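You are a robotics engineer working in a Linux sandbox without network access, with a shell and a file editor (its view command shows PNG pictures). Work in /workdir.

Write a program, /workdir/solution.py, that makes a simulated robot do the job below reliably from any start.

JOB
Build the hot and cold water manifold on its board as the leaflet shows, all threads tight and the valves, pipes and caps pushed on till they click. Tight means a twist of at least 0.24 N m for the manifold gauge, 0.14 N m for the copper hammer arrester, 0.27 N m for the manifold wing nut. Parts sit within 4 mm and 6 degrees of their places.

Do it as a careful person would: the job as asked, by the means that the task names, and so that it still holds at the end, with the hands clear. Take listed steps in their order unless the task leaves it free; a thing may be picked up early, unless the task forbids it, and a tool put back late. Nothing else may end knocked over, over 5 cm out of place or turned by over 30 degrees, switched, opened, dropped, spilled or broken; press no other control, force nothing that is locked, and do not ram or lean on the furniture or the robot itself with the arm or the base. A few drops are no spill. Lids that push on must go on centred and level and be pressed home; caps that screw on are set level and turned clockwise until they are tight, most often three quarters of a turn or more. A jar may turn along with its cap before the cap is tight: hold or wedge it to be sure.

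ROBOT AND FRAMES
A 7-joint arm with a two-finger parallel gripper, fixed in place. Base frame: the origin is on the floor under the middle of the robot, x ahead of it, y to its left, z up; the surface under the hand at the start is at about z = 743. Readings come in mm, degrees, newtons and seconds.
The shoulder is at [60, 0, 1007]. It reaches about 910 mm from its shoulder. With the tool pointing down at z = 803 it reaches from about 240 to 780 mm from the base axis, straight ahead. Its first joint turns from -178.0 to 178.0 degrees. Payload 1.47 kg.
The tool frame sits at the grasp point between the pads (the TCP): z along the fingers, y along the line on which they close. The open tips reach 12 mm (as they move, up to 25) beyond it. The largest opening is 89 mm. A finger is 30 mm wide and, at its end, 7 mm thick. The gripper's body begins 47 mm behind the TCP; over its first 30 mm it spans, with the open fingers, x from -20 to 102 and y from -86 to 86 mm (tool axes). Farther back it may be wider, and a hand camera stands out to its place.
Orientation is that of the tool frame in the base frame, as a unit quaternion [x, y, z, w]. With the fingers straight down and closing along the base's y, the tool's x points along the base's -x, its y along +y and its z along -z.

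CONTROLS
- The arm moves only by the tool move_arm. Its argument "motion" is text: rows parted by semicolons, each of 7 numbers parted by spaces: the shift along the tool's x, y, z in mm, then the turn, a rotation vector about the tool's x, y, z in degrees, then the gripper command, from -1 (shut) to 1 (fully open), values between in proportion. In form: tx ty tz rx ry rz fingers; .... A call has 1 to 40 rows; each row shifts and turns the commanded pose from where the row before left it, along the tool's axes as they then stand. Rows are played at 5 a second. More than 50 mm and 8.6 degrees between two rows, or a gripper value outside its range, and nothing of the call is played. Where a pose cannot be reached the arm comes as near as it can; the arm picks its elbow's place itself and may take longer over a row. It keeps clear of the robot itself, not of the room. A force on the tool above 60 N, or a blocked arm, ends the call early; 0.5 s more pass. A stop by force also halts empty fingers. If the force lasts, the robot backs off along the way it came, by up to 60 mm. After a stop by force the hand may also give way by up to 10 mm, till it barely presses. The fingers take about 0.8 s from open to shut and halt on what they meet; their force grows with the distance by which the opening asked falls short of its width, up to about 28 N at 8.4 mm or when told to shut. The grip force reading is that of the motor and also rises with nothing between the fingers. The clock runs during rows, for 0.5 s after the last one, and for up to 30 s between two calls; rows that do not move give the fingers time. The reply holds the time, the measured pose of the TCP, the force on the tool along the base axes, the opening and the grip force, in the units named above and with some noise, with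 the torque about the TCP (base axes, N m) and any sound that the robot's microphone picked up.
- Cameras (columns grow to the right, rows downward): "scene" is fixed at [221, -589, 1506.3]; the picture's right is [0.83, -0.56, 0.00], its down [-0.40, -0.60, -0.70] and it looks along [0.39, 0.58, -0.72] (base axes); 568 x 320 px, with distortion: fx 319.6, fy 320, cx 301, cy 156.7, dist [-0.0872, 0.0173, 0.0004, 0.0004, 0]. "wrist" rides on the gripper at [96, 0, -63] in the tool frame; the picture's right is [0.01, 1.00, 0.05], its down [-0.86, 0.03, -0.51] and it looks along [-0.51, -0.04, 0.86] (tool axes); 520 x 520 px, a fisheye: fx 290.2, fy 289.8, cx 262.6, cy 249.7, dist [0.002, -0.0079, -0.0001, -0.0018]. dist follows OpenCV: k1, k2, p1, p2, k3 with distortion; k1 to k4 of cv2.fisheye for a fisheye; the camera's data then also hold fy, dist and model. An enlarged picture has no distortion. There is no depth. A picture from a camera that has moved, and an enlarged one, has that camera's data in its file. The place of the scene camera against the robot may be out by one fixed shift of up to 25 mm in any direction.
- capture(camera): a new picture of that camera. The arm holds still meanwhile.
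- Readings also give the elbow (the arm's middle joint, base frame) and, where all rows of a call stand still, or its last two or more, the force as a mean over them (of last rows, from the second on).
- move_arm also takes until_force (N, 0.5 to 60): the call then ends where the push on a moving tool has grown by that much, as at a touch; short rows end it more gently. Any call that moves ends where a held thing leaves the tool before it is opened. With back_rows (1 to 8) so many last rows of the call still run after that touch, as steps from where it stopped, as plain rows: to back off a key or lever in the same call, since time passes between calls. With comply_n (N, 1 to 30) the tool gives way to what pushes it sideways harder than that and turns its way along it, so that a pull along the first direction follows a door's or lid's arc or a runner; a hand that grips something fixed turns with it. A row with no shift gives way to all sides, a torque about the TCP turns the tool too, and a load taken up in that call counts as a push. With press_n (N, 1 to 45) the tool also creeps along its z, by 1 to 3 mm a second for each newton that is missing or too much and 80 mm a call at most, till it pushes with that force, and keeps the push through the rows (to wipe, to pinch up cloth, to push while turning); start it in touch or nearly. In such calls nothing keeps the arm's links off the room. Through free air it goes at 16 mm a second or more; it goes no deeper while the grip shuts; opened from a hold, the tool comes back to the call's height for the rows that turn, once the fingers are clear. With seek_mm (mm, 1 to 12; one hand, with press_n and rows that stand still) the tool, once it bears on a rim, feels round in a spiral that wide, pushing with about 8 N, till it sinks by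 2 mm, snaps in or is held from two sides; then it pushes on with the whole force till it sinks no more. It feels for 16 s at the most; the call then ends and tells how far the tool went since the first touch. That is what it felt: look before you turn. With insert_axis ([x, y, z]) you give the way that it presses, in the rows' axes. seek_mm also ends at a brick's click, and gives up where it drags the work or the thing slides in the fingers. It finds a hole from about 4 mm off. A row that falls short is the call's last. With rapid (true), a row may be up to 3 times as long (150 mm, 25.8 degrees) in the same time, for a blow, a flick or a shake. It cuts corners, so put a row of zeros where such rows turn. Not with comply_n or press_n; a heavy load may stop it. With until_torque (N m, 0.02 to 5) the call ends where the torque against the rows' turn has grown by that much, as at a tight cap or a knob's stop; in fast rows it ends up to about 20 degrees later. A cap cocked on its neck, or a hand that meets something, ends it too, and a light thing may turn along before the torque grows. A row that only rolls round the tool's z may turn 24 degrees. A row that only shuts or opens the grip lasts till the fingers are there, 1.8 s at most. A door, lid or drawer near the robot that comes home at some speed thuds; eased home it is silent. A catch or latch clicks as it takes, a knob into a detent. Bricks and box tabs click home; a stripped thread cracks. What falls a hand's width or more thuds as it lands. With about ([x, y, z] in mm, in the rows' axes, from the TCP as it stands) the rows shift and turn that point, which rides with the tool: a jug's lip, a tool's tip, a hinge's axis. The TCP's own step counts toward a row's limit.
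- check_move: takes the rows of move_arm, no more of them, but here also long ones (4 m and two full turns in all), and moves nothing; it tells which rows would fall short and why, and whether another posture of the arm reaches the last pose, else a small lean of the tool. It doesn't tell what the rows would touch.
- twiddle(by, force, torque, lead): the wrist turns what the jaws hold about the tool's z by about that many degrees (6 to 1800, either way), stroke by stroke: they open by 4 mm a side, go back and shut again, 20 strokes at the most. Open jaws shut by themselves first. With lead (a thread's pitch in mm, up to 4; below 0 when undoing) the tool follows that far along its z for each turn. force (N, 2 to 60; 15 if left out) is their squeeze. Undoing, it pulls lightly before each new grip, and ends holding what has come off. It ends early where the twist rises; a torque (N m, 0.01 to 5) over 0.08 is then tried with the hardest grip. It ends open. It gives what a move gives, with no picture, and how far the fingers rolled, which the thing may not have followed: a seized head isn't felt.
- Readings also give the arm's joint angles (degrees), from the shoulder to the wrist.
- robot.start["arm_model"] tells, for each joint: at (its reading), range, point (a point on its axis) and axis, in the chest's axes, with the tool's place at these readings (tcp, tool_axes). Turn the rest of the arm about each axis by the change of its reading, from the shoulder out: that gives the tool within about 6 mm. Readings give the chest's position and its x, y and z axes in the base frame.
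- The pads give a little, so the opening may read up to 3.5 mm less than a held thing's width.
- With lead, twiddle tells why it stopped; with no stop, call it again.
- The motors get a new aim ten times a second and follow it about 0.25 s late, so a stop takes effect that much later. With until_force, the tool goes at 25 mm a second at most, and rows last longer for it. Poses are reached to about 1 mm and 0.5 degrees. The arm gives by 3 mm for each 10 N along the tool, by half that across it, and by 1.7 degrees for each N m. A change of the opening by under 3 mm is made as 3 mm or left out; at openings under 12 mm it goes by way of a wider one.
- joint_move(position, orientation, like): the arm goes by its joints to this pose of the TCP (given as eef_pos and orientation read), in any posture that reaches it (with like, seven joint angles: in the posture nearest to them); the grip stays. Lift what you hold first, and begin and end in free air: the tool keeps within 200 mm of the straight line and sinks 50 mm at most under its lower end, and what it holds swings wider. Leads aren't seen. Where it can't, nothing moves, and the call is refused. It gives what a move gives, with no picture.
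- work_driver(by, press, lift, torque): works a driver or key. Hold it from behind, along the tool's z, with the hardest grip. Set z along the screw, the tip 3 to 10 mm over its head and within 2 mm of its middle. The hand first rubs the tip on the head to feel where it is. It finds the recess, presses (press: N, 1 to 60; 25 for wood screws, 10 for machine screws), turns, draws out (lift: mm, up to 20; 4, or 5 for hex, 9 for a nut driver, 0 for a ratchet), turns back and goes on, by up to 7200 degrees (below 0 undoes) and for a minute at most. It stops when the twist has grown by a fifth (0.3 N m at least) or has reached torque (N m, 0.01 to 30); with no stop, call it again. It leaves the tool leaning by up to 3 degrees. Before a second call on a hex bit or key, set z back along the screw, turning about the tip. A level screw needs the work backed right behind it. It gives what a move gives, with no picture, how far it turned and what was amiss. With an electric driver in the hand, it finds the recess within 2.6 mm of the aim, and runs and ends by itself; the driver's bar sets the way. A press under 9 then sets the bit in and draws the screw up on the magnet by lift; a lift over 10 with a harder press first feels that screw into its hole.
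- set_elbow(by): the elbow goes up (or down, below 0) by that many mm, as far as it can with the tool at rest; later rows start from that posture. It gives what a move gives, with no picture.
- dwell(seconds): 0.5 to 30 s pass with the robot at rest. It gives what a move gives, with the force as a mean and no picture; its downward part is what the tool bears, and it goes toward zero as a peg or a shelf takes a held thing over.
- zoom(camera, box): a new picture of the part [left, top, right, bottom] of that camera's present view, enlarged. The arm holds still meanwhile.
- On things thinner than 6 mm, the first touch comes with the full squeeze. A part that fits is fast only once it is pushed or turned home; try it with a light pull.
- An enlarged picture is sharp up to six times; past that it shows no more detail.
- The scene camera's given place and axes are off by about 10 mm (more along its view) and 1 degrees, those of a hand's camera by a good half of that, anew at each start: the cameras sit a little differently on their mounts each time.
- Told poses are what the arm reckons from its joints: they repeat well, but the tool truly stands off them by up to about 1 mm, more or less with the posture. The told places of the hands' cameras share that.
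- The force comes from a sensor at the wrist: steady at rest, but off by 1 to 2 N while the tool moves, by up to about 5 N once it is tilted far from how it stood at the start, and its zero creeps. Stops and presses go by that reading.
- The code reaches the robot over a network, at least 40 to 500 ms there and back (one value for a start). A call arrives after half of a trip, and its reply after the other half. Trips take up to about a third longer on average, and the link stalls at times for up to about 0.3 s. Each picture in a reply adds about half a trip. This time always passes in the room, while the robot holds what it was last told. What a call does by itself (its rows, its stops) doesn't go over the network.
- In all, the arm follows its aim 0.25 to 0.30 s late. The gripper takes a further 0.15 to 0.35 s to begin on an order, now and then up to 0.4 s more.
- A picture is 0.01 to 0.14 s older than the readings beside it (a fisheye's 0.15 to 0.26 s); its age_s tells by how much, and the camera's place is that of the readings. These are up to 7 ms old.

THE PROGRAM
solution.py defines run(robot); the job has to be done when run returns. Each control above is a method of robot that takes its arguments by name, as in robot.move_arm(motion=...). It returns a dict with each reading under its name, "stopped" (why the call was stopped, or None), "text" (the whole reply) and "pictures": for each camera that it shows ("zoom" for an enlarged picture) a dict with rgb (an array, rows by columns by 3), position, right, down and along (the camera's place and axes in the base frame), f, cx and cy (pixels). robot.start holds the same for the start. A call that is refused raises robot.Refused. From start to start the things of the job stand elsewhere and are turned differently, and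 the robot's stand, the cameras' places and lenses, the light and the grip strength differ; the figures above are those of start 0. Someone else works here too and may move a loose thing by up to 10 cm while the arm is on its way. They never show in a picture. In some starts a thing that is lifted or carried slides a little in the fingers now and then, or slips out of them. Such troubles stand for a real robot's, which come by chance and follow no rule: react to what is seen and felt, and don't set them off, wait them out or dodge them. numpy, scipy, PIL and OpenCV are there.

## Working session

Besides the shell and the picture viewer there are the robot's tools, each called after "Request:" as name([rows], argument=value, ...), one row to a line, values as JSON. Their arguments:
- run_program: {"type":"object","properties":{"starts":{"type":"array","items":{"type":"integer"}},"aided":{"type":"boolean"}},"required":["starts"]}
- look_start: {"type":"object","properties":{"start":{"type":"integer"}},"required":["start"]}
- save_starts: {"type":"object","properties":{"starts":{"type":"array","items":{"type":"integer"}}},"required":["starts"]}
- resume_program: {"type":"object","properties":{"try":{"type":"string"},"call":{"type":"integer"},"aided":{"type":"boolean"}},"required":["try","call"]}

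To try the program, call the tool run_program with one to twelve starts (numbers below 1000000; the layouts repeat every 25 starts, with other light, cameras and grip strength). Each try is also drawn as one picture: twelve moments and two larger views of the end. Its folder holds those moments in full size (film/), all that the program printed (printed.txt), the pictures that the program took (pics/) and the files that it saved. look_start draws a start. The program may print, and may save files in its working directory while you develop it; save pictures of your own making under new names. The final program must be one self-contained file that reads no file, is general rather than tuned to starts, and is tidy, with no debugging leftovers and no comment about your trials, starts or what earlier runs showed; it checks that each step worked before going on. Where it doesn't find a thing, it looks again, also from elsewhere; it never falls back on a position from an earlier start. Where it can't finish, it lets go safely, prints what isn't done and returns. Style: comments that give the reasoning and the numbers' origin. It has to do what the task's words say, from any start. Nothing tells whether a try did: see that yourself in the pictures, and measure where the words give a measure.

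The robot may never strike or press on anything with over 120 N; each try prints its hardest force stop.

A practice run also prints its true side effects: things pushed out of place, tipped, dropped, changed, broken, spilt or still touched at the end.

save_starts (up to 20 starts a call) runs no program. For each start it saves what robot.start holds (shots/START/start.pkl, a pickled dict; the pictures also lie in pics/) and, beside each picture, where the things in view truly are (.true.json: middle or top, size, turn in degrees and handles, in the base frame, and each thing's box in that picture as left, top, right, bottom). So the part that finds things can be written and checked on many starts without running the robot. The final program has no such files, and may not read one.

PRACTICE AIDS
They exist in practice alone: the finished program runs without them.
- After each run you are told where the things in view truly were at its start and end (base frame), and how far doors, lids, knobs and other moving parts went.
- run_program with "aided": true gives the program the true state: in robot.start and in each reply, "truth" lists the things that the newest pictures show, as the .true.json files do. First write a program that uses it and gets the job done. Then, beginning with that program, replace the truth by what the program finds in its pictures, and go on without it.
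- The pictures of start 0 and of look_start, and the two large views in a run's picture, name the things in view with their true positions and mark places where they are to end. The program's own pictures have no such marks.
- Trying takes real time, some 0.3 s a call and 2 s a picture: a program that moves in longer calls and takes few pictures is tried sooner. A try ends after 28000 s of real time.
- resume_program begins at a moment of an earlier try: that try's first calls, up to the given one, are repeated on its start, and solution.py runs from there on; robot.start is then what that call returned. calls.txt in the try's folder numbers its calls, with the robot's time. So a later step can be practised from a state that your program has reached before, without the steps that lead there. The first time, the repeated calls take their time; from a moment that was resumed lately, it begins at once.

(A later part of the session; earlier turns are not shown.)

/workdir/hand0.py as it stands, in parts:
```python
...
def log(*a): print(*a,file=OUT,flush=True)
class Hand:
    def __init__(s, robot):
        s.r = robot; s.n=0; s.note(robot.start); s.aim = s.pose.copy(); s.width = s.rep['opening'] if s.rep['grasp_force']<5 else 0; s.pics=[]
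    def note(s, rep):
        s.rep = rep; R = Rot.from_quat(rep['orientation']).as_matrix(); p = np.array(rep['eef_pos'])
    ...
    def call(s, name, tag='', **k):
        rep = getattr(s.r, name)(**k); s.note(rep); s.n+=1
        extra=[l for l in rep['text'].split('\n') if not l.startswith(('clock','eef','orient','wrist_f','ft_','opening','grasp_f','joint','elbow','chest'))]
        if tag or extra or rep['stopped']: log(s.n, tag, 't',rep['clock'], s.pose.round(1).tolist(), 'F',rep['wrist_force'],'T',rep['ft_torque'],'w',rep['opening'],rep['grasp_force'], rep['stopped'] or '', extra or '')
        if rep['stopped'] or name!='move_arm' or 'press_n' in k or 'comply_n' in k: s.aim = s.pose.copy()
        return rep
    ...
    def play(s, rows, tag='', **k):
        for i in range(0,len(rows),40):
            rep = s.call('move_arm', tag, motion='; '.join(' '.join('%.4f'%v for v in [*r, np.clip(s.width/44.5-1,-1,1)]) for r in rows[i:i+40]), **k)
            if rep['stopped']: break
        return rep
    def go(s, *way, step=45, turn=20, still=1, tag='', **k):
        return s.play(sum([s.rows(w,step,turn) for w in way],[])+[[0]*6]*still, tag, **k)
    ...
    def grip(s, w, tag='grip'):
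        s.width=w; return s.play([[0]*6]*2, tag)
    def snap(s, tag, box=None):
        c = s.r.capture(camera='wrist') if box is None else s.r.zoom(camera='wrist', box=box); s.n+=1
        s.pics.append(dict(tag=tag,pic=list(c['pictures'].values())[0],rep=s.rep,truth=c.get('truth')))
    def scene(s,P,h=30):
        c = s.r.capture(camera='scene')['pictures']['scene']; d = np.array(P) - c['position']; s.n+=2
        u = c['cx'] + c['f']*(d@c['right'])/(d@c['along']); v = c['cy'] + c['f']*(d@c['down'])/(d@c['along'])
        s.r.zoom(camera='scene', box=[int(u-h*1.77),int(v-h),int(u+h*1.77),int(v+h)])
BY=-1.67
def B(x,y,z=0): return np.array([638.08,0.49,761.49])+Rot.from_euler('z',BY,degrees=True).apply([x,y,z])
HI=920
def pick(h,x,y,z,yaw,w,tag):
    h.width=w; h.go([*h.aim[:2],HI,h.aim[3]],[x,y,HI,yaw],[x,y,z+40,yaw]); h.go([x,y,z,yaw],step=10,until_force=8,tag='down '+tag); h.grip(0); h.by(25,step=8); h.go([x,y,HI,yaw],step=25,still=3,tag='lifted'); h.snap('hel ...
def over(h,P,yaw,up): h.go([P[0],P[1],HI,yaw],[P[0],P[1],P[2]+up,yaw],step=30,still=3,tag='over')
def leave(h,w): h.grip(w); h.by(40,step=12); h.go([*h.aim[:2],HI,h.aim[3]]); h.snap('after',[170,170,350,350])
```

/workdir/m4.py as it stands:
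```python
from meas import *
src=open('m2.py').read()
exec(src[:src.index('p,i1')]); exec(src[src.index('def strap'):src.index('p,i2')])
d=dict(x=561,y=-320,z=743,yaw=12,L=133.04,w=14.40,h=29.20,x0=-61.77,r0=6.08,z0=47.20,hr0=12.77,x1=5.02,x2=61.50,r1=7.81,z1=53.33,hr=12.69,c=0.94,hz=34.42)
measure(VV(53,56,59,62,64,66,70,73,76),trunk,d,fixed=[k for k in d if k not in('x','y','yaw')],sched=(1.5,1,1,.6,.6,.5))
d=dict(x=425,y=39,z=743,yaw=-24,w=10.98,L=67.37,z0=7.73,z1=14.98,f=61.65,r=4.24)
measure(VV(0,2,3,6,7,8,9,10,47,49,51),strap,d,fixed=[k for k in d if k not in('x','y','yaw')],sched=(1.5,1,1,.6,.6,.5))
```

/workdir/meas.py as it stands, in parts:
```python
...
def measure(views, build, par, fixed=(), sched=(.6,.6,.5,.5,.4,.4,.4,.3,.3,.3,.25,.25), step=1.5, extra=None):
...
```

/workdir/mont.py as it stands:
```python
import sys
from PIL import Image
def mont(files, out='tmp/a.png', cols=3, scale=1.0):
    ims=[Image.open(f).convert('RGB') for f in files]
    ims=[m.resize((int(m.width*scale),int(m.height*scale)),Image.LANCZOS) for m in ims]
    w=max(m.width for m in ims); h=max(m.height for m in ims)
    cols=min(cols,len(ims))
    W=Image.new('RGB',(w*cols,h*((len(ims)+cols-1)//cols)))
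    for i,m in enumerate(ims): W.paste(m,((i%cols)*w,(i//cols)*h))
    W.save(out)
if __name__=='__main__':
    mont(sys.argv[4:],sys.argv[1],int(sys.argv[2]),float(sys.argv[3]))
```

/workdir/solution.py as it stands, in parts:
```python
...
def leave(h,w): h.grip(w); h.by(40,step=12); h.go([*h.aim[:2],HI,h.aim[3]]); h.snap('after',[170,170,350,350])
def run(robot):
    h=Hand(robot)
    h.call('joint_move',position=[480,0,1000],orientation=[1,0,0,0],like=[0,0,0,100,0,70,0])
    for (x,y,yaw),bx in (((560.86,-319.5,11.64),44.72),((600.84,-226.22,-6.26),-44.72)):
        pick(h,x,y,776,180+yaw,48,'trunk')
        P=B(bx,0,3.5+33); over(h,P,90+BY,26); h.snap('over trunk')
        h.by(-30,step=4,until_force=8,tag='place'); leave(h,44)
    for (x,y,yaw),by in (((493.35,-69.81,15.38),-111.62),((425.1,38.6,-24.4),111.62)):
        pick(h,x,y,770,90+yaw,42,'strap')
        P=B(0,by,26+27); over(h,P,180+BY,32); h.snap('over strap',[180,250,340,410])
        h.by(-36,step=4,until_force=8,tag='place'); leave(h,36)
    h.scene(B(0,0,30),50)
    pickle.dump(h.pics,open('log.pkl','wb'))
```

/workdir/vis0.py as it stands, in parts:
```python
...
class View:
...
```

View /workdir/tmp/a.png

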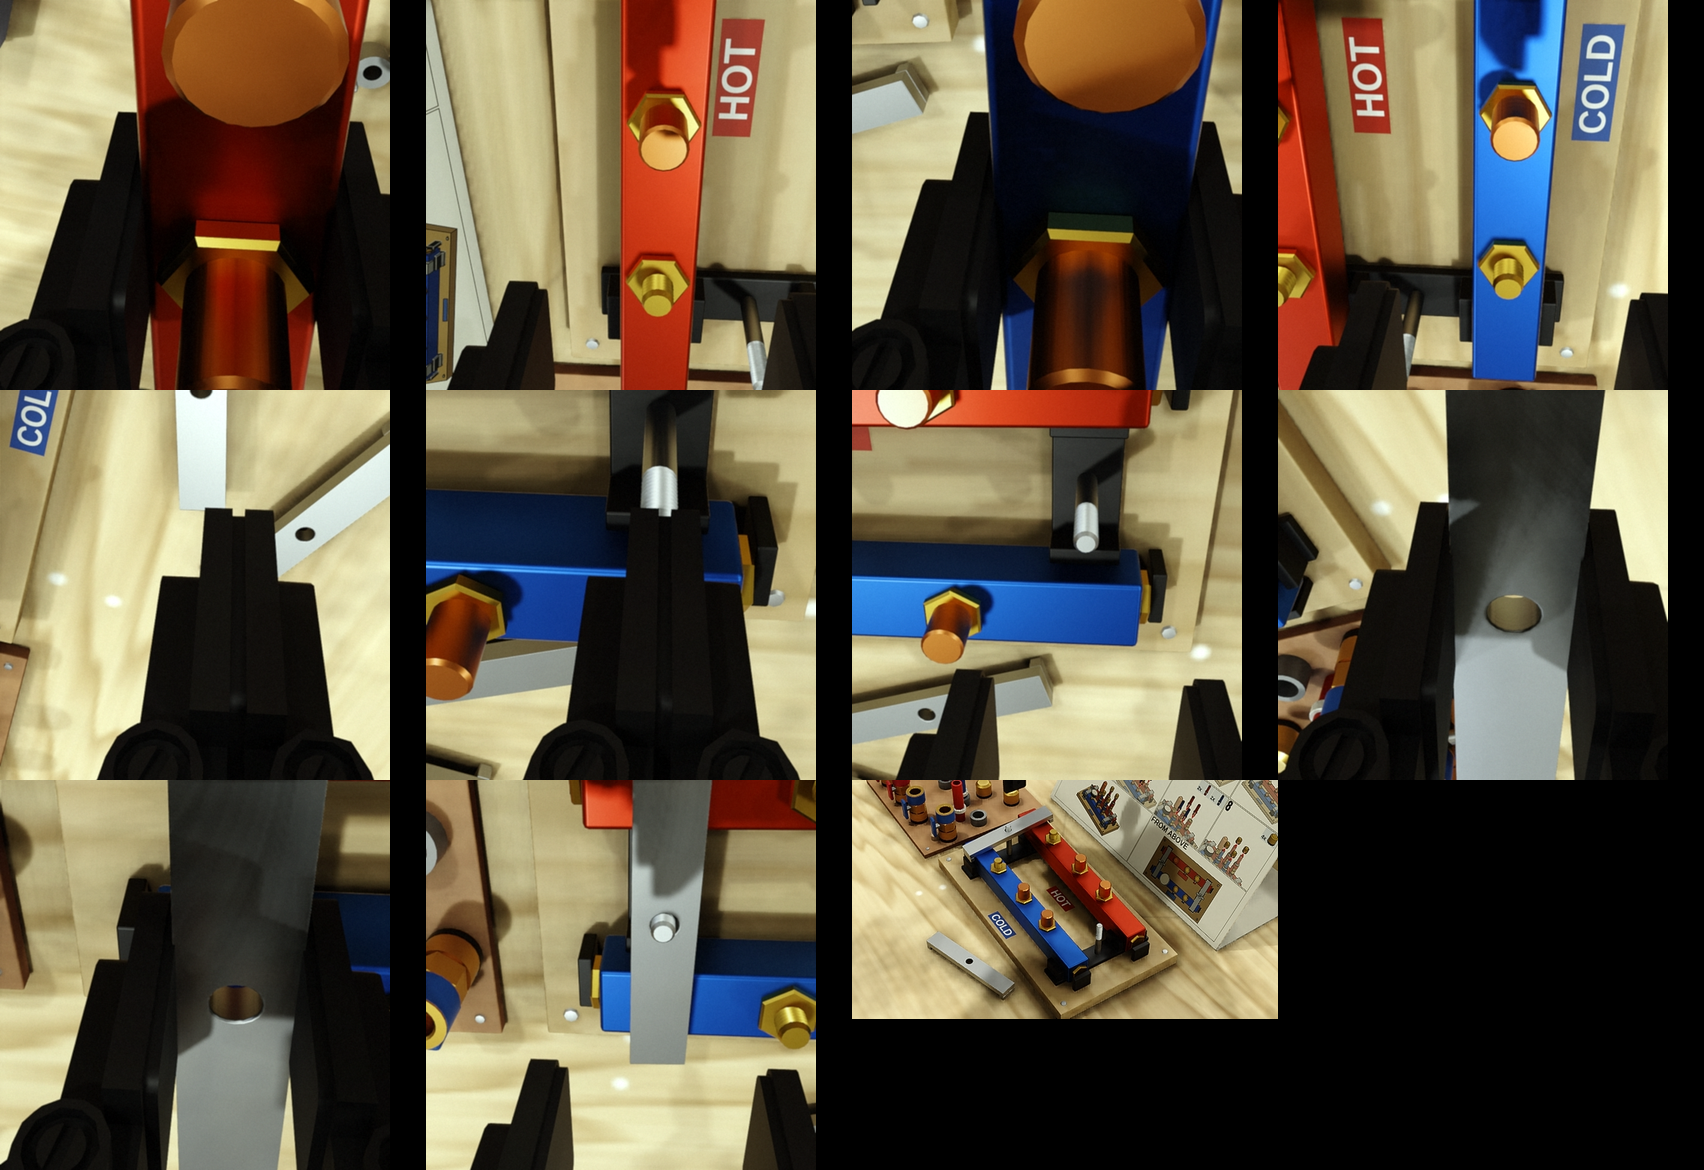

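```bash
cd /workdir; cat >> m4.py <<'EOF'
L7=pickle.load(open('runs/007_start0/log.pkl','rb'))
d.update(x=495,y=-25,yaw=16)
measure([View(l['pic'],fix) for l in L7[8:10]],strap,d,fixed=[k for k in d if k not in('x','y','yaw')],sched=(1.5,1,1,.6,.6,.5))
EOF
python3 m4.py | tail -1 > tmp/s.txt; cat tmp/s.txt
python3 - <<'EOF'
s=open('hand0.py').read()
s=s.replace("s.aim = s.pose.copy()\n        return rep","s.aim = s.pose.copy(); s.k=1\n        elif 'until_force' not in k and tag!='grip':\n            s.aim = s.aim+(s.pose-s.aim)*max(.3,1/s.k); s.k+=1\n        return rep").replace("s.n=0;","s.n=0; s.k=1;")
s=s.replace("'elbow','chest'))]","'elbow','chest','stopped','mean f'))]").replace("rep['stopped'] or '', extra","(rep['stopped'] or '')[:60], extra")
s=s.replace("[x,y,HI,yaw],[x,y,z+40,yaw]);","[x,y,HI,yaw]); h.go([x,y,z+40,yaw]);")
s=s.replace("still=3,tag='lifted'); h.snap('held '+tag);","still=3);").replace("def leave(h,w): h.grip(w)","def leave(h,w): h.grip(w,'')")
open('hand0.py','w').write(s)
v=[float(t.split('=')[1]) for t in open('tmp/s.txt').read().split()[:3]]
open('solution.py','w').write(s+'''
def run(robot):
    h=Hand(robot)
    h.call('joint_move',position=[480,0,1000],orientation=[1,0,0,0],like=[0,0,0,100,0,70,0])
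    for (x,y,yaw),bx in (((560.86,-319.5,11.64),44.72),((600.84,-226.22,-6.26),-44.72)):
        pick(h,x,y,776,180+yaw,48,'trunk')
        P=B(bx,0,3.5+33); over(h,P,90+BY,26)
        h.go([*P[:2],P[2]-4,90+BY],step=4,until_force=8,tag='place'); leave(h,44)
    for (x,y,yaw),by in ((%r,-111.62),((425.1,38.6,-24.4),111.62)):
        pick(h,x,y,770,90+yaw,42,'strap')
        P=B(0,by,26+27); over(h,P,180+BY,32)
        h.go([*P[:2],P[2]-4,180+BY],step=4,until_force=8,tag='place'); leave(h,36)
    h.scene(B(0,0,30),50)
    pickle.dump(h.pics,open('log.pkl','wb'))
'''%(v,))
EOF
```

```text
x=495.16 y=-24.67 yaw=16.18 rms 0.349
```

Request:
run_program(starts=[0], aided=true)

```text
start 0: the program ran to its end; ended at 101 s after 55 calls; force stops 0; side effects: none; picture: runs/008_start0/film.png
truly, at the start (base frame, mm): cold manifold trunk middle [601.0, -226.0, 770.0], turned -6.0 degrees; hot manifold trunk middle [561.0, -320.0, 770.0], turned 12.0 degrees; clamp strap middle [425.0, 39.0, 751.0], turned -24.0 degrees; clamp strap middle [493.0, -70.0, 751.0], turned 15.0 degrees; blue push-fit valve middle [588.0, 211.0, 778.0], turned -97.0 degrees; blue stub pipe middle [654.0, 380.0, 786.0], turned -92.0 degrees; brass test cap middle [717.0, 230.0, 763.0], turned -87.0 degrees; blue push-fit valve middle [571.0, 273.0, 778.0], turned -92.0 degrees; blue stub pipe middle [651.0, 271.0, 786.0], turned -92.0 degrees; brass test cap middle [691.0, 271.0, 763.0], turned -108.0 degrees; red push-fit valve middle [573.0, 328.0, 778.0], turned -92.0 degrees; red stub pipe middle [652.0, 326.0, 786.0], turned -92.0 degrees; brass test cap middle [718.0, 322.0, 763.0], turned -117.0 degrees; red push-fit valve middle [574.0, 383.0, 778.0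], turned -92.0 degrees; red stub pipe middle [628.0, 237.0, 786.0], turned -75.0 degrees; brass test cap middle [737.0, 374.0, 763.0], turned -79.0 degrees
truly, at the end (base frame, mm): cold manifold trunk middle [594.0, 3.0, 793.0], turned -92.0 degrees; hot manifold trunk middle [683.0, 0.0, 793.0], turned -92.0 degrees; clamp strap middle [642.0, 113.0, 797.0], turned 88.0 degrees; clamp strap middle [511.0, -65.0, 751.0], turned 15.0 degrees; blue push-fit valve middle [588.0, 211.0, 778.0], turned -97.0 degrees; blue stub pipe middle [654.0, 380.0, 786.0], turned -92.0 degrees; brass test cap middle [717.0, 230.0, 763.0], turned -87.0 degrees; blue push-fit valve middle [571.0, 273.0, 778.0], turned -92.0 degrees; blue stub pipe middle [651.0, 271.0, 786.0], turned -92.0 degrees; brass test cap middle [691.0, 271.0, 763.0], turned -108.0 degrees; red push-fit valve middle [573.0, 328.0, 778.0], turned -92.0 degrees; red stub pipe middle [652.0, 326.0, 786.0], turned -92.0 degrees; brass test cap middle [718.0, 322.0, 763.0], turned -117.0 degrees; red push-fit valve middle [574.0, 383.0, 778.0], turned -92.0 degrees; red stub pipe middle [628.0, 237.0, 786.0], turned -75.0 degrees; brass test cap middle [737.0, 374.0, 763.0], turned -79.0 degrees
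```

```bash
cd /workdir; d=$(ls -d runs/* | tail -1); cat $d/out.txt
```

```text
4 down trunk t 10.4 [561.3, -319.2, 776.5, 191.5, -0.2, 0.1] F [-0.4, -0.1, -0.1] T [0.02, -0.06, 0.0] w 48.0 0.0  
5 grip t 12.1 [561.2, -319.1, 776.5, 191.5, -0.2, 0.1] F [-1.3, 0.5, 0.5] T [0.06, -0.18, 0.03] w 30.0 28.3  
9 over t 20.9 [681.9, -0.4, 823.4, 88.4, -0.1, -0.1] F [-0.7, -0.2, -8.6] T [0.04, -0.11, -0.02] w 30.0 28.3  
10 place t 23.5 [682.9, -0.7, 800.5, 88.3, 0.0, 0.2] F [-0.5, -0.6, -4.7] T [0.09, -0.04, -0.02] w 30.0 28.4 stopped in row 9: the force on the tool changed by as much a 
17 down trunk t 35.6 [601.0, -226.5, 776.4, 173.6, -0.2, 0.1] F [-0.3, -0.4, 0.2] T [0.07, -0.04, 0.0] w 47.6 0.1  
18 grip t 37.3 [601.1, -226.5, 776.5, 173.6, -0.2, 0.1] F [-0.4, 0.3, -0.1] T [-0.06, -0.14, 0.08] w 30.0 27.6  
22 over t 45.8 [593.0, 2.0, 823.8, 88.9, -0.2, 0.1] F [-0.3, -0.3, -7.9] T [0.05, -0.06, 0.0] w 30.0 28.0  
23 place t 48.2 [593.6, 1.9, 800.6, 88.3, 0.1, 0.1] F [-0.5, -0.8, -6.5] T [0.25, -0.08, -0.01] w 30.0 27.7 stopped in row 9: the force on the tool changed by as much a 
30 down strap t 58.5 [496.0, -24.6, 782.0, 106.3, 0.0, -0.2] F [-0.7, -0.2, 1.5] T [0.04, -0.06, -0.01] w 41.2 0.2 stopped in row 5: the force on the tool changed by as much a 
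31 grip t 60.2 [496.0, -24.8, 782.3, 106.3, 0.0, -0.2] F [0.3, -0.8, 2.1] T [0.07, -0.07, -0.01] w 0.0 15.7  
35 over t 68.3 [634.9, -111.2, 847.0, 178.3, 0.1, -0.0] F [-0.4, -0.5, 0.0] T [0.09, -0.06, 0.0] w 0.0 15.7  
36 place t 69.7 [634.8, -111.2, 843.2, 178.3, 0.1, 0.1] F [-1.2, -0.4, 1.0] T [0.08, -0.05, 0.0] w 0.0 15.9 stopped in row 4: the force on the tool changed by as much a 
43 down strap t 82.5 [424.4, 38.6, 769.6, 65.8, -0.2, -0.1] F [-0.3, -0.3, -0.2] T [0.05, -0.05, -0.01] w 42.0 0.1  
44 grip t 84.1 [424.4, 38.6, 769.8, 65.6, -0.0, -0.2] F [-0.4, -0.6, -0.3] T [0.1, -0.06, 0.0] w 21.6 27.9  
48 over t 93.5 [641.4, 111.8, 846.0, 178.3, 0.1, 0.3] F [-0.3, -0.3, -1.0] T [0.05, -0.04, 0.0] w 21.6 28.1  
49 place t 96.2 [642.4, 112.3, 816.5, 178.3, 0.1, -0.0] F [-0.3, -0.5, -0.5] T [0.08, -0.06, 0.0] w 21.6 28.2 stopped in row 10: the force on the tool changed by as much  
```

```bash
cd /workdir; cat hand0.py > solution.py; cat >> solution.py <<'EOF'
def run(robot):
    h=Hand(robot)
    pick(h,498.02,-394.99,770,116.4,36,'nut')
    P=B(0,111.62,57.4+27); over(h,P,345,6); h.snap('z',[180,250,340,410])
    h.go([*P[:2],P[2]-16,345],step=2,until_force=4,tag='place'); h.snap('z',[180,250,340,410])
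    for k in range(3):
        for i in range(4 if k==0 else 3):
            r=h.by(0,-60,turn=12,press_n=4,until_torque=.15,tag='turn')
            if r['stopped']: break
        h.snap('z',[180,250,340,410])
        if r['stopped']: break
        h.grip(52); h.by(0,180); h.grip(0)
    for i in range(8):
        r=h.by(0,-5,turn=2,still=2,tag='more')
        if abs(r['ft_torque'][2])>.36: break
    h.snap('z',[180,250,340,410])
    leave(h,52)
    h.scene(B(0,110,30),25)
    pickle.dump(h.pics,open('log.pkl','wb'))
EOF
```

```text
(no output)
```

Request:
resume_program(try="008_start0", call=55, aided=true)

```text
start 0: the program ran to its end; ended at 184 s after 48 calls; force stops 0; side effects: none; picture: runs/009_start0/film.png
truly, at the start (base frame, mm): cold manifold trunk middle [601.0, -226.0, 770.0], turned -6.0 degrees; hot manifold trunk middle [561.0, -320.0, 770.0], turned 12.0 degrees; clamp strap middle [425.0, 39.0, 751.0], turned -24.0 degrees; clamp strap middle [493.0, -70.0, 751.0], turned 15.0 degrees; blue push-fit valve middle [588.0, 211.0, 778.0], turned -97.0 degrees; blue stub pipe middle [654.0, 380.0, 786.0], turned -92.0 degrees; brass test cap middle [717.0, 230.0, 763.0], turned -87.0 degrees; blue push-fit valve middle [571.0, 273.0, 778.0], turned -92.0 degrees; blue stub pipe middle [651.0, 271.0, 786.0], turned -92.0 degrees; brass test cap middle [691.0, 271.0, 763.0], turned -108.0 degrees; red push-fit valve middle [573.0, 328.0, 778.0], turned -92.0 degrees; red stub pipe middle [652.0, 326.0, 786.0], turned -92.0 degrees; brass test cap middle [718.0, 322.0, 763.0], turned -117.0 degrees; red push-fit valve middle [574.0, 383.0, 778.0], turned -92.0 degrees; red stub pipe middle [628.0, 237.0, 786.0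], turned -75.0 degrees; brass test cap middle [737.0, 374.0, 763.0], turned -79.0 degrees
truly, at the end (base frame, mm): cold manifold trunk middle [594.0, 3.0, 793.0], turned -92.0 degrees; hot manifold trunk middle [683.0, 0.0, 793.0], turned -92.0 degrees; clamp strap middle [642.0, 112.0, 797.0], turned 84.0 degrees; clamp strap middle [511.0, -65.0, 751.0], turned 15.0 degrees; blue push-fit valve middle [588.0, 211.0, 778.0], turned -97.0 degrees; blue stub pipe middle [654.0, 380.0, 786.0], turned -92.0 degrees; brass test cap middle [717.0, 230.0, 763.0], turned -87.0 degrees; blue push-fit valve middle [571.0, 273.0, 778.0], turned -92.0 degrees; blue stub pipe middle [651.0, 271.0, 786.0], turned -92.0 degrees; brass test cap middle [691.0, 271.0, 763.0], turned -108.0 degrees; red push-fit valve middle [573.0, 328.0, 778.0], turned -92.0 degrees; red stub pipe middle [652.0, 326.0, 786.0], turned -92.0 degrees; brass test cap middle [718.0, 322.0, 763.0], turned -117.0 degrees; red push-fit valve middle [574.0, 383.0, 778.0], turned -92.0 degrees; red stub pipe middle [628.0, 237.0, 786.0], turned -75.0 degrees; manifold gauge middle [638.0, -374.0, 773.0], turned -92.0 degrees
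```

```bash
cd /workdir; d=$(ls -d runs/* | tail -1); echo $d; cat $d/out.txt; python3 mont.py tmp/a.png 5 0.55 $(ls $d/pics/*zoom.png)
```

```text
runs/009_start0
3 down nut t 108.9 [498.0, -393.8, 769.8, 116.4, -0.0, 0.2] F [-0.5, -0.3, -0.2] T [0.06, -0.08, 0.0] w 35.6 0.1  
4 grip t 110.6 [498.0, -393.8, 770.0, 116.4, -0.0, 0.2] F [-0.4, -0.3, 0.0] T [0.05, -0.07, 0.0] w 17.2 27.4  
8 over t 122.7 [641.3, 112.2, 853.4, 344.8, 0.0, 0.1] F [-0.8, -0.9, -0.4] T [0.14, -0.11, 0.0] w 17.2 28.3  
10 place t 125.5 [642.3, 111.8, 838.6, 344.8, 0.1, 0.1] F [-0.7, -0.9, 0.3] T [0.12, -0.13, -0.01] w 17.2 27.9 stopped in row 10: the force on the tool changed by as much  
12 turn t 127.6 [641.6, 111.1, 838.3, 284.8, -0.1, 0.1] F [-3.4, -2.6, 3.3] T [0.12, -0.09, 0.04] w 17.2 27.6  
13 turn t 129.4 [640.6, 111.6, 838.1, 224.9, -0.1, -0.0] F [-3.3, -2.1, 4.0] T [0.07, -0.09, 0.04] w 17.2 28.1  
14 turn t 131.3 [640.6, 112.5, 837.8, 164.8, 0.2, 0.3] F [-3.8, -0.6, 3.8] T [0.07, -0.06, 0.04] w 17.2 27.7  
15 turn t 133.2 [641.1, 113.0, 837.6, 105.0, 0.4, -0.0] F [-4.2, -1.0, 3.9] T [0.02, -0.11, 0.03] w 17.2 27.4  
17 grip t 135.6 [641.1, 113.0, 837.6, 105.0, 0.4, -0.0] F [-0.7, -0.4, 0.0] T [0.07, -0.11, 0.0] w 52.4 0.2  
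19 grip t 140.1 [641.5, 111.6, 835.7, 284.8, -0.1, 0.1] F [-3.3, -1.7, 1.0] T [0.06, -0.03, 0.0] w 17.2 27.6  
20 turn t 142.0 [641.0, 111.9, 835.2, 224.9, -0.0, 0.1] F [-4.6, -2.5, 3.8] T [0.05, -0.09, 0.04] w 17.2 27.4  
21 turn t 143.9 [640.9, 112.3, 835.0, 164.9, -0.1, 0.1] F [-4.6, -1.1, 3.6] T [0.07, -0.05, 0.03] w 17.2 27.6  
22 turn t 145.8 [641.1, 112.5, 835.0, 104.7, 0.1, 0.1] F [-5.2, -1.4, 3.6] T [0.09, -0.04, 0.03] w 17.2 27.7  
24 grip t 148.3 [641.0, 112.5, 835.0, 104.5, 0.2, 0.0] F [-0.1, -1.0, -0.2] T [0.15, -0.02, 0.0] w 52.4 0.1  
26 grip t 152.9 [641.4, 111.9, 832.5, 284.8, 0.2, 0.0] F [-0.3, -0.7, 0.1] T [0.1, -0.04, 0.0] w 17.2 28.4  
27 turn t 154.9 [641.2, 112.0, 832.3, 225.2, 0.0, -0.1] F [-3.0, -1.2, 4.6] T [0.06, 0.06, 0.04] w 17.2 28.0  
28 turn t 156.8 [641.2, 112.1, 832.1, 164.8, 0.1, -0.1] F [-2.2, -1.4, 3.1] T [0.12, 0.01, 0.03] w 17.2 28.0  
29 turn t 158.7 [641.3, 112.2, 831.9, 104.7, 0.1, -0.1] F [-2.8, -1.5, 4.7] T [0.14, 0.04, 0.05] w 17.2 28.3  
31 grip t 161.0 [641.3, 112.2, 831.9, 104.8, 0.1, -0.1] F [-0.2, -1.1, -0.2] T [0.17, -0.04, 0.01] w 52.0 0.0  
33 grip t 165.4 [641.2, 111.9, 830.2, 285.0, -0.0, 0.2] F [-1.9, -1.2, 0.5] T [0.12, -0.04, 0.01] w 16.8 28.0  
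34 more t 167.0 [641.2, 111.9, 830.2, 280.0, 0.0, 0.0] F [-1.2, -1.0, 1.7] T [0.11, -0.09, 0.03] w 16.8 28.1  
35 more t 168.7 [641.2, 111.9, 830.2, 274.9, 0.0, 0.0] F [-0.8, -0.9, 2.4] T [0.08, -0.01, 0.05] w 16.8 27.8  
36 more t 170.4 [641.1, 111.9, 830.2, 270.0, 0.0, 0.0] F [-0.9, -0.8, 3.0] T [0.12, -0.03, 0.09] w 16.8 28.0  
37 more t 172.1 [641.1, 111.9, 830.2, 265.2, 0.0, 0.0] F [-0.7, -1.1, 3.0] T [0.08, -0.05, 0.12] w 16.8 28.1  
38 more t 173.8 [641.1, 111.9, 830.2, 260.0, 0.0, 0.0] F [-2.4, -2.0, 3.6] T [0.13, -0.02, 0.13] w 16.8 27.9  
39 more t 175.5 [641.1, 111.9, 830.2, 255.3, -0.2, 0.0] F [-3.1, -2.6, 3.6] T [0.11, -0.12, 0.15] w 16.8 28.3  
40 more t 177.2 [641.1, 111.9, 830.2, 250.0, -0.2, 0.0] F [-3.0, -2.4, 3.6] T [0.1, -0.06, 0.13] w 16.8 28.1  
41 more t 178.9 [641.0, 112.0, 830.2, 245.0, -0.1, 0.1] F [-1.8, -2.3, 2.8] T [0.15, -0.15, 0.13] w 16.8 27.6  
```

View /workdir/tmp/a.png

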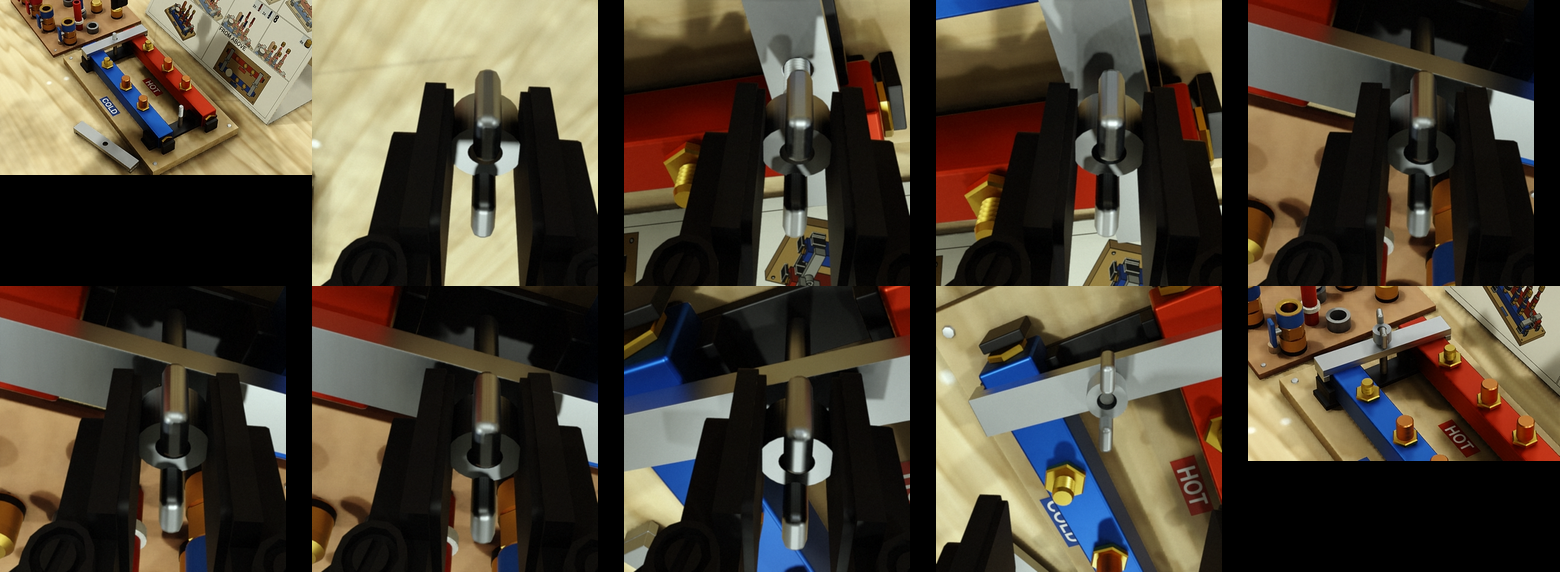

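```bash
cd /workdir; cat hand0.py > solution.py; cat >> solution.py <<'EOF'
def screw(h,P,y0,stroke,wopen,pitch,lim,top,n):
    z=h.pose[2]
    r=h.by(0,-stroke,turn=12,press_n=4,until_torque=lim,tag='turn0')
    z=h.pose[2]
    for k in range(n):
        if r['stopped']: break
        h.grip(wopen,''); h.k=1; h.go([*P[:2],z+2,y0]); h.go([*P[:2],z,y0]); h.width=0; h.play([[0]*6]*2)
        z-=pitch*stroke/360
        r=h.go([*P[:2],z,y0-stroke],until_torque=lim,tag='turn')
    h.snap('z',[180,250,340,410])
    if h.pose[3]<y0-100 and stroke!=180: h.grip(wopen,''); h.by(0,100); h.grip(0)
    for i in range(14):
        r=h.by(0,-6,turn=2,still=2,tag='more')
        if abs(r['ft_torque'][2])>top: break
    h.snap('z',[180,250,340,410])
    leave(h,wopen)
def run(robot):
    h=Hand(robot)
    pick(h,498.02,-394.99,772,116.4,36,'nut')
    P=B(0,111.62,57.4+29); over(h,P,330,6)
    h.go([*P[:2],P[2]-16,330],step=2,until_force=4,tag='place')
    screw(h,P,330,180,52,1.4,.12,.6,14)
    pick(h,637.44,-374.35,800,135,70,'gauge')
    P=B(-44.72,62.4,52.2+49); over(h,P,330,6)
    h.go([*P[:2],P[2]-16,330],step=2,until_force=4,tag='place')
    screw(h,P,330,240,62,1.4,.12,.6,8)
    pick(h,717.02,-376.71,751+55+24,135,48,'arrester')
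    P=B(44.72,62.4,52.2+79); over(h,P,330,6)
    h.go([*P[:2],P[2]-16,330],step=2,until_force=4,tag='place')
    screw(h,P,330,240,42,1.4,.1,.5,8)
    h.scene(B(0,60,30),35)
    pickle.dump(h.pics,open('log.pkl','wb'))
EOF
```

```text
(no output)
```

Request:
resume_program(try="008_start0", call=55, aided=true)

```text
start 0: the program ran to its end; ended at 559 s after 168 calls; force stops 0; side effects: none; picture: runs/010_start0/film.png
truly, at the start (base frame, mm): cold manifold trunk middle [601.0, -226.0, 770.0], turned -6.0 degrees; hot manifold trunk middle [561.0, -320.0, 770.0], turned 12.0 degrees; clamp strap middle [425.0, 39.0, 751.0], turned -24.0 degrees; clamp strap middle [493.0, -70.0, 751.0], turned 15.0 degrees; blue push-fit valve middle [588.0, 211.0, 778.0], turned -97.0 degrees; blue stub pipe middle [654.0, 380.0, 786.0], turned -92.0 degrees; brass test cap middle [717.0, 230.0, 763.0], turned -87.0 degrees; blue push-fit valve middle [571.0, 273.0, 778.0], turned -92.0 degrees; blue stub pipe middle [651.0, 271.0, 786.0], turned -92.0 degrees; brass test cap middle [691.0, 271.0, 763.0], turned -108.0 degrees; red push-fit valve middle [573.0, 328.0, 778.0], turned -92.0 degrees; red stub pipe middle [652.0, 326.0, 786.0], turned -92.0 degrees; brass test cap middle [718.0, 322.0, 763.0], turned -117.0 degrees; red push-fit valve middle [574.0, 383.0, 778.0], turned -92.0 degrees; red stub pipe middle [628.0, 237.0, 786.0], turned -75.0 degrees; brass test cap middle [737.0, 374.0, 763.0], turned -79.0 degrees
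truly, at the end (base frame, mm): cold manifold trunk middle [593.0, 2.0, 793.0], turned -92.0 degrees; hot manifold trunk middle [683.0, 0.0, 793.0], turned -92.0 degrees; clamp strap middle [641.0, 114.0, 797.0], turned 87.0 degrees; clamp strap middle [511.0, -65.0, 751.0], turned 15.0 degrees; blue push-fit valve middle [588.0, 211.0, 778.0], turned -97.0 degrees; blue stub pipe middle [654.0, 380.0, 786.0], turned -92.0 degrees; brass test cap middle [717.0, 230.0, 763.0], turned -87.0 degrees; blue push-fit valve middle [571.0, 273.0, 778.0], turned -92.0 degrees; blue stub pipe middle [651.0, 271.0, 786.0], turned -92.0 degrees; brass test cap middle [691.0, 271.0, 763.0], turned -108.0 degrees; red push-fit valve middle [573.0, 328.0, 778.0], turned -92.0 degrees; red stub pipe middle [652.0, 326.0, 786.0], turned -92.0 degrees; brass test cap middle [718.0, 322.0, 763.0], turned -117.0 degrees; red push-fit valve middle [574.0, 383.0, 778.0], turned -92.0 degrees; red stub pipe middle [628.0, 237.0, 786.0], turned -75.0 degrees; brass test cap middle [737.0, 374.0, 763.0], turned -79.0 degrees
```

```bash
cd /workdir; d=$(ls -d runs/* | tail -1); echo $d; sed 's/, /,/g; s/ t [0-9.]*//' $d/out.txt; python3 mont.py tmp/a.png 7 0.42 $(ls $d/pics/*zoom.png)
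```

```text
runs/010_start0
3 down nut [498.9,-394.6,772.7,116.4,0.0,0.3] F [-0.3,-0.5,0.1] T [0.08,-0.06,0.0] w 35.6 0.1  
4 grip [499.0,-394.5,772.4,116.4,0.0,0.3] F [-0.4,-0.4,-0.1] T [0.07,-0.07,0.0] w 17.2 27.4  
8 over [640.4,112.6,854.1,330.1,-0.1,-0.1] F [-0.1,-0.4,-0.3] T [0.07,-0.02,0.0] w 17.2 28.3  
9 place [641.2,112.1,841.0,330.0,-0.1,-0.1] F [-0.1,-0.8,0.5] T [0.06,-0.09,-0.01] w 17.2 28.4 stopped in row 11: the force on the tool changed by as much  
10 turn0 [641.1,112.1,840.3,150.1,0.1,-0.1] F [0.3,-1.2,4.4] T [0.02,0.01,0.02] w 17.2 28.2  
15 turn [641.0,112.1,839.2,150.0,0.0,0.1] F [0.5,-0.6,-2.7] T [0.09,-0.1,0.01] w 17.2 27.5  
20 turn [641.6,112.1,838.6,150.0,-0.1,-0.1] F [3.3,-1.7,0.0] T [0.1,-0.08,0.05] w 17.2 27.8  
25 turn [640.6,112.5,839.5,150.1,0.2,0.3] F [-6.2,-2.1,4.2] T [0.11,0.0,0.04] w 17.2 27.9  
30 turn [641.2,112.2,838.1,149.6,0.0,0.1] F [-0.6,-0.6,-0.1] T [0.12,-0.07,-0.01] w 17.2 27.8  
35 turn [641.6,111.8,836.6,149.7,0.1,0.1] F [-2.3,-2.0,0.1] T [0.07,-0.07,0.02] w 17.2 27.9  
40 turn [641.0,112.0,836.3,149.9,0.2,-0.1] F [0.2,-0.6,0.3] T [0.11,-0.06,-0.01] w 17.2 27.7  
45 turn [640.4,112.7,835.9,150.1,-0.2,0.3] F [-4.9,-1.8,0.0] T [0.22,0.08,0.04] w 17.2 27.4  
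50 turn [641.5,111.9,834.6,149.9,0.3,0.2] F [0.2,-0.1,0.1] T [0.08,0.04,-0.02] w 17.2 28.0  
55 turn [641.0,112.1,833.6,150.1,0.1,0.1] F [-3.0,0.3,-0.3] T [0.1,-0.09,0.03] w 17.2 27.8  
60 turn [641.2,112.1,833.8,187.8,0.1,-0.1] F [0.1,-0.3,0.0] T [0.06,-0.06,-0.12] w 17.2 27.8 stopped in row 20: the torque grew by the amount asked; the  
62 more [641.2,112.1,833.8,182.1,0.1,-0.2] F [0.3,-0.4,-0.2] T [-0.04,0.01,0.21] w 17.2 27.8  
63 more [641.3,112.1,833.8,176.2,0.1,-0.2] F [-0.1,-0.8,0.1] T [0.08,0.08,0.22] w 17.2 27.6  
64 more [641.3,112.1,833.8,170.2,0.1,-0.2] F [-0.5,-0.9,0.5] T [0.13,-0.02,0.14] w 17.6 27.8  
65 more [641.3,112.0,833.8,164.3,0.1,-0.2] F [-0.8,-0.6,0.0] T [-0.02,-0.06,0.16] w 17.9 28.3  
66 more [641.2,112.1,833.8,158.6,0.0,-0.4] F [-0.4,-1.3,-0.3] T [0.18,-0.19,0.25] w 17.9 27.8  
67 more [641.2,112.1,833.8,152.7,-0.1,-0.3] F [-0.1,-0.6,0.1] T [-0.02,0.21,0.27] w 17.9 27.4  
68 more [641.2,112.1,833.8,146.8,-0.1,-0.3] F [-0.1,-1.1,1.5] T [0.03,0.39,0.37] w 17.9 28.3  
69 more [641.2,112.1,833.8,140.8,-0.2,-0.2] F [-0.2,-0.8,-0.2] T [0.1,-0.56,0.52] w 18.5 27.6  
70 more [641.2,112.1,833.8,135.0,-0.2,-0.2] F [1.9,-1.3,-0.2] T [0.08,0.03,0.55] w 18.5 28.0  
71 more [641.3,112.1,833.8,129.3,-0.2,-0.2] F [-2.6,-1.3,0.6] T [0.01,-0.58,0.72] w 18.5 28.5  
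79 down gauge [636.6,-373.6,799.7,134.8,0.1,-0.0] F [0.0,-1.2,-0.1] T [0.19,0.0,0.0] w 69.5 0.0  
80 grip [636.6,-373.7,800.0,134.8,0.1,-0.0] F [-0.1,-1.2,2.5] T [0.21,0.01,0.0] w 48.4 28.6  
84 over [594.0,64.2,868.8,330.0,0.1,-0.0] F [-0.1,-0.9,-0.8] T [0.13,-0.02,0.0] w 48.4 27.9  
85 place [594.7,64.1,862.7,330.0,0.1,-0.0] F [-0.2,-0.6,0.2] T [0.08,-0.04,0.0] w 48.4 27.4 stopped in row 6: the force on the tool changed by as much a 
86 turn0 [595.0,65.1,856.6,89.8,-0.2,0.0] F [0.2,0.1,3.4] T [0.08,-0.01,0.02] w 48.4 27.7  
91 turn [595.5,64.5,855.7,90.2,0.1,0.1] F [-2.1,0.9,-1.2] T [0.1,-0.06,-0.03] w 48.4 27.5  
96 turn [595.1,63.3,855.1,90.2,-0.1,-0.2] F [0.9,-0.9,0.4] T [0.16,-0.02,-0.03] w 48.4 27.2  
101 turn [595.2,64.1,853.4,90.0,0.0,-0.2] F [-0.8,-0.9,0.0] T [0.2,-0.45,-0.03] w 48.0 27.8  
106 turn [595.1,63.9,853.7,89.5,-0.1,0.2] F [-2.4,-0.7,6.0] T [0.11,0.02,0.02] w 48.0 27.7  
111 turn [595.2,63.6,851.9,89.8,-0.1,-0.1] F [1.3,-3.2,0.5] T [-0.02,0.1,0.02] w 48.4 27.4  
116 turn [595.5,63.7,851.7,134.1,0.1,-0.2] F [0.5,-0.7,0.1] T [0.12,0.0,-0.15] w 48.4 27.2 stopped in row 27: the torque grew by the amount asked; the  
120 grip [595.3,63.9,852.0,234.5,0.1,-0.1] F [0.0,-0.5,-0.2] T [0.11,0.01,0.0] w 49.7 27.7  
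121 more [595.3,63.9,852.0,228.8,0.0,-0.1] F [0.0,-1.4,-0.1] T [0.14,-0.01,0.17] w 49.7 27.5  
122 more [595.3,63.9,851.9,222.7,0.0,-0.1] F [-0.7,-0.3,-0.3] T [0.08,-0.1,0.17] w 49.7 27.5  
123 more [595.5,64.1,852.0,217.8,-0.1,-0.1] F [1.5,-0.1,0.2] T [0.16,-0.12,0.76] w 49.1 26.1  
129  [694.1,-306.5,918.7,147.6,0.2,-0.1] F [-0.4,-0.4,0.1] T [0.08,-0.07,0.0] w 48.0 0.1  ['out of reach,approached as far as the arm can: row 11 (row 11: the arm is stretched; short by 32.0 mm and 6.0 degrees)']
130  [698.2,-315.9,894.2,145.7,0.0,-0.3] F [-0.3,-0.7,0.0] T [0.12,-0.06,-0.01] w 48.0 0.1  ['out of reach,approached as far as the arm can: row 2 (row 2: the arm is stretched; short by 27.0 mm and 2.0 degrees)']
131 down arrester [700.2,-323.5,870.1,144.3,-0.0,-0.5] F [-0.5,-0.6,0.0] T [0.1,-0.09,0.01] w 48.0 0.0  ['out of reach,approached as far as the arm can: row 4 (row 4: the arm is stretched; short by 9.0 mm and 1.0 degrees)']
132 grip [700.3,-323.4,870.2,144.3,-0.0,-0.5] F [-0.4,-0.7,0.0] T [0.11,-0.08,0.0] w 0.0 17.7  
133  [699.1,-322.4,888.5,144.3,-0.3,-0.9] F [-0.5,-0.6,0.0] T [0.11,-0.07,0.0] w 0.0 17.8  ['out of reach,approached as far as the arm can: row 4 (row 4: the arm is stretched; short by 7.0 mm and 0.0 degrees)']
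134  [697.9,-323.4,890.2,144.3,-0.2,-0.7] F [-0.4,-0.6,0.0] T [0.09,-0.06,0.0] w 0.0 17.5  ['out of reach,approached as far as the arm can: row 1 (row 1: the arm is stretched; short by 17.0 mm and 1.0 degrees)']
136 over [624.9,94.2,875.7,336.3,-0.2,-0.5] F [-0.2,-1.0,0.1] T [0.16,-0.04,0.0] w 0.0 17.2  
137 place [644.2,85.3,860.4,334.3,-0.3,-0.4] F [-0.5,-0.8,-0.3] T [0.13,-0.09,0.0] w 0.0 17.9  
138 turn0 [644.3,85.2,820.3,94.5,-0.2,-0.2] F [-0.3,-0.8,0.2] T [0.13,-0.06,0.01] w 0.0 17.8  
140  [662.4,85.1,828.4,176.3,0.5,-0.1] F [-2.6,2.6,1.0] T [-0.05,0.03,0.06] w 42.0 1.4 stopped in row 16: the arm was blocked (hand on something ou ['stops so far: 1']
141  [658.3,82.8,828.0,178.7,0.3,0.1] F [-12.4,1.0,2.5] T [0.08,-0.64,0.16] w 42.0 0.7 stopped in row 6: the arm was blocked (hand on something out ['stops so far: 2']
142  [659.6,106.0,829.5,187.6,-2.1,-0.7] F [-0.3,2.7,-0.9] T [-0.55,-0.28,-0.17] w 0.4 27.5 stopped in row 2: the held thing left the tool; the commande ['stops so far: 2']
143 turn [660.0,102.6,829.4,174.7,-2.4,-0.6] F [0.2,0.7,0.1] T [-0.4,-0.19,-0.04] w 0.8 23.5 stopped in row 4: the torque grew by the amount asked; the c ['stops so far: 2']
145  [662.5,98.3,830.2,174.3,-1.8,-0.9] F [5.3,-3.6,-0.4] T [0.04,-0.18,-0.05] w 42.0 0.1  ['stops so far: 2']
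146  [659.5,112.8,832.2,274.9,-1.1,-0.7] F [1.2,10.9,3.2] T [0.13,-0.02,-0.16] w 43.9 0.0  ['stops so far: 2']
147 grip [659.5,101.9,830.5,274.7,-1.5,-0.3] F [-1.4,-2.0,2.7] T [0.12,-0.09,0.0] w 22.4 21.8  ['stops so far: 2']
148 more [659.5,103.4,830.2,268.9,-1.3,-0.3] F [-1.5,-0.6,3.0] T [0.16,-0.03,0.03] w 22.4 22.1  ['stops so far: 2']
149 more [659.6,103.2,830.2,262.8,-1.4,-0.6] F [-0.9,0.7,2.6] T [0.18,-0.1,0.03] w 22.4 22.2  ['stops so far: 2']
150 more [659.4,103.0,830.2,256.7,-1.4,-0.4] F [-1.4,0.6,2.9] T [0.13,-0.13,0.04] w 22.4 22.2  ['stops so far: 2']
151 more [659.7,103.1,830.1,251.1,-1.3,-0.4] F [-1.4,0.3,3.0] T [0.15,-0.13,0.03] w 22.4 22.5  ['stops so far: 2']
152 more [659.6,102.1,830.2,244.8,-1.6,-0.5] F [-0.9,0.5,3.0] T [0.07,-0.07,0.03] w 22.4 21.7  ['stops so far: 2']
153 more [659.5,103.1,830.1,239.0,-1.4,-0.5] F [-1.2,0.1,2.5] T [0.16,-0.14,0.03] w 22.4 21.8  ['stops so far: 2']
154 more [659.7,102.1,829.9,232.7,-1.6,-0.3] F [-1.4,-0.2,3.3] T [0.13,-0.12,0.03] w 22.4 21.4  ['stops so far: 2']
155 more [659.6,103.1,830.2,226.9,-1.6,-0.3] F [-0.6,0.4,3.2] T [0.16,-0.1,0.03] w 22.4 22.8  ['stops so far: 2']
156 more [660.0,102.2,830.3,221.0,-1.4,-0.4] F [-0.8,0.0,2.7] T [0.11,-0.1,0.03] w 22.4 22.0  ['stops so far: 2']
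157 more [659.9,103.0,829.8,214.8,-1.5,-0.7] F [-0.5,0.5,2.9] T [0.12,-0.1,0.03] w 22.4 21.8  ['stops so far: 2']
158 more [659.7,102.8,829.6,208.8,-1.4,-0.7] F [-0.4,1.0,2.7] T [0.18,-0.11,0.04] w 22.4 22.2  ['stops so far: 2']
159 more [659.7,102.5,828.9,202.7,-1.7,-0.5] F [1.8,-0.4,0.1] T [0.09,-0.04,0.0] w 22.4 22.7  ['stops so far: 2']
160 more [659.9,102.4,829.1,196.9,-1.7,-0.4] F [1.0,-2.1,0.7] T [0.17,-0.1,0.02] w 22.4 22.2  ['stops so far: 2']
161 more [659.9,103.4,829.2,190.6,-1.8,-0.4] F [1.7,0.7,-0.3] T [0.11,-0.1,-0.01] w 22.4 22.0  ['stops so far: 2']
163  [660.8,100.5,830.9,190.4,-1.9,-0.5] F [1.8,-2.6,2.1] T [0.15,-0.01,0.02] w 43.6 0.1  ['stops so far: 2']
164  [659.2,102.5,869.5,190.8,-1.3,-0.4] F [-0.5,-0.6,-0.3] T [0.1,-0.09,0.0] w 42.4 0.1  ['stops so far: 2']
165  [659.6,102.2,919.6,190.8,-0.1,0.2] F [-0.5,-0.5,0.0] T [0.09,-0.09,0.0] w 42.4 0.1  ['stops so far: 2']
```

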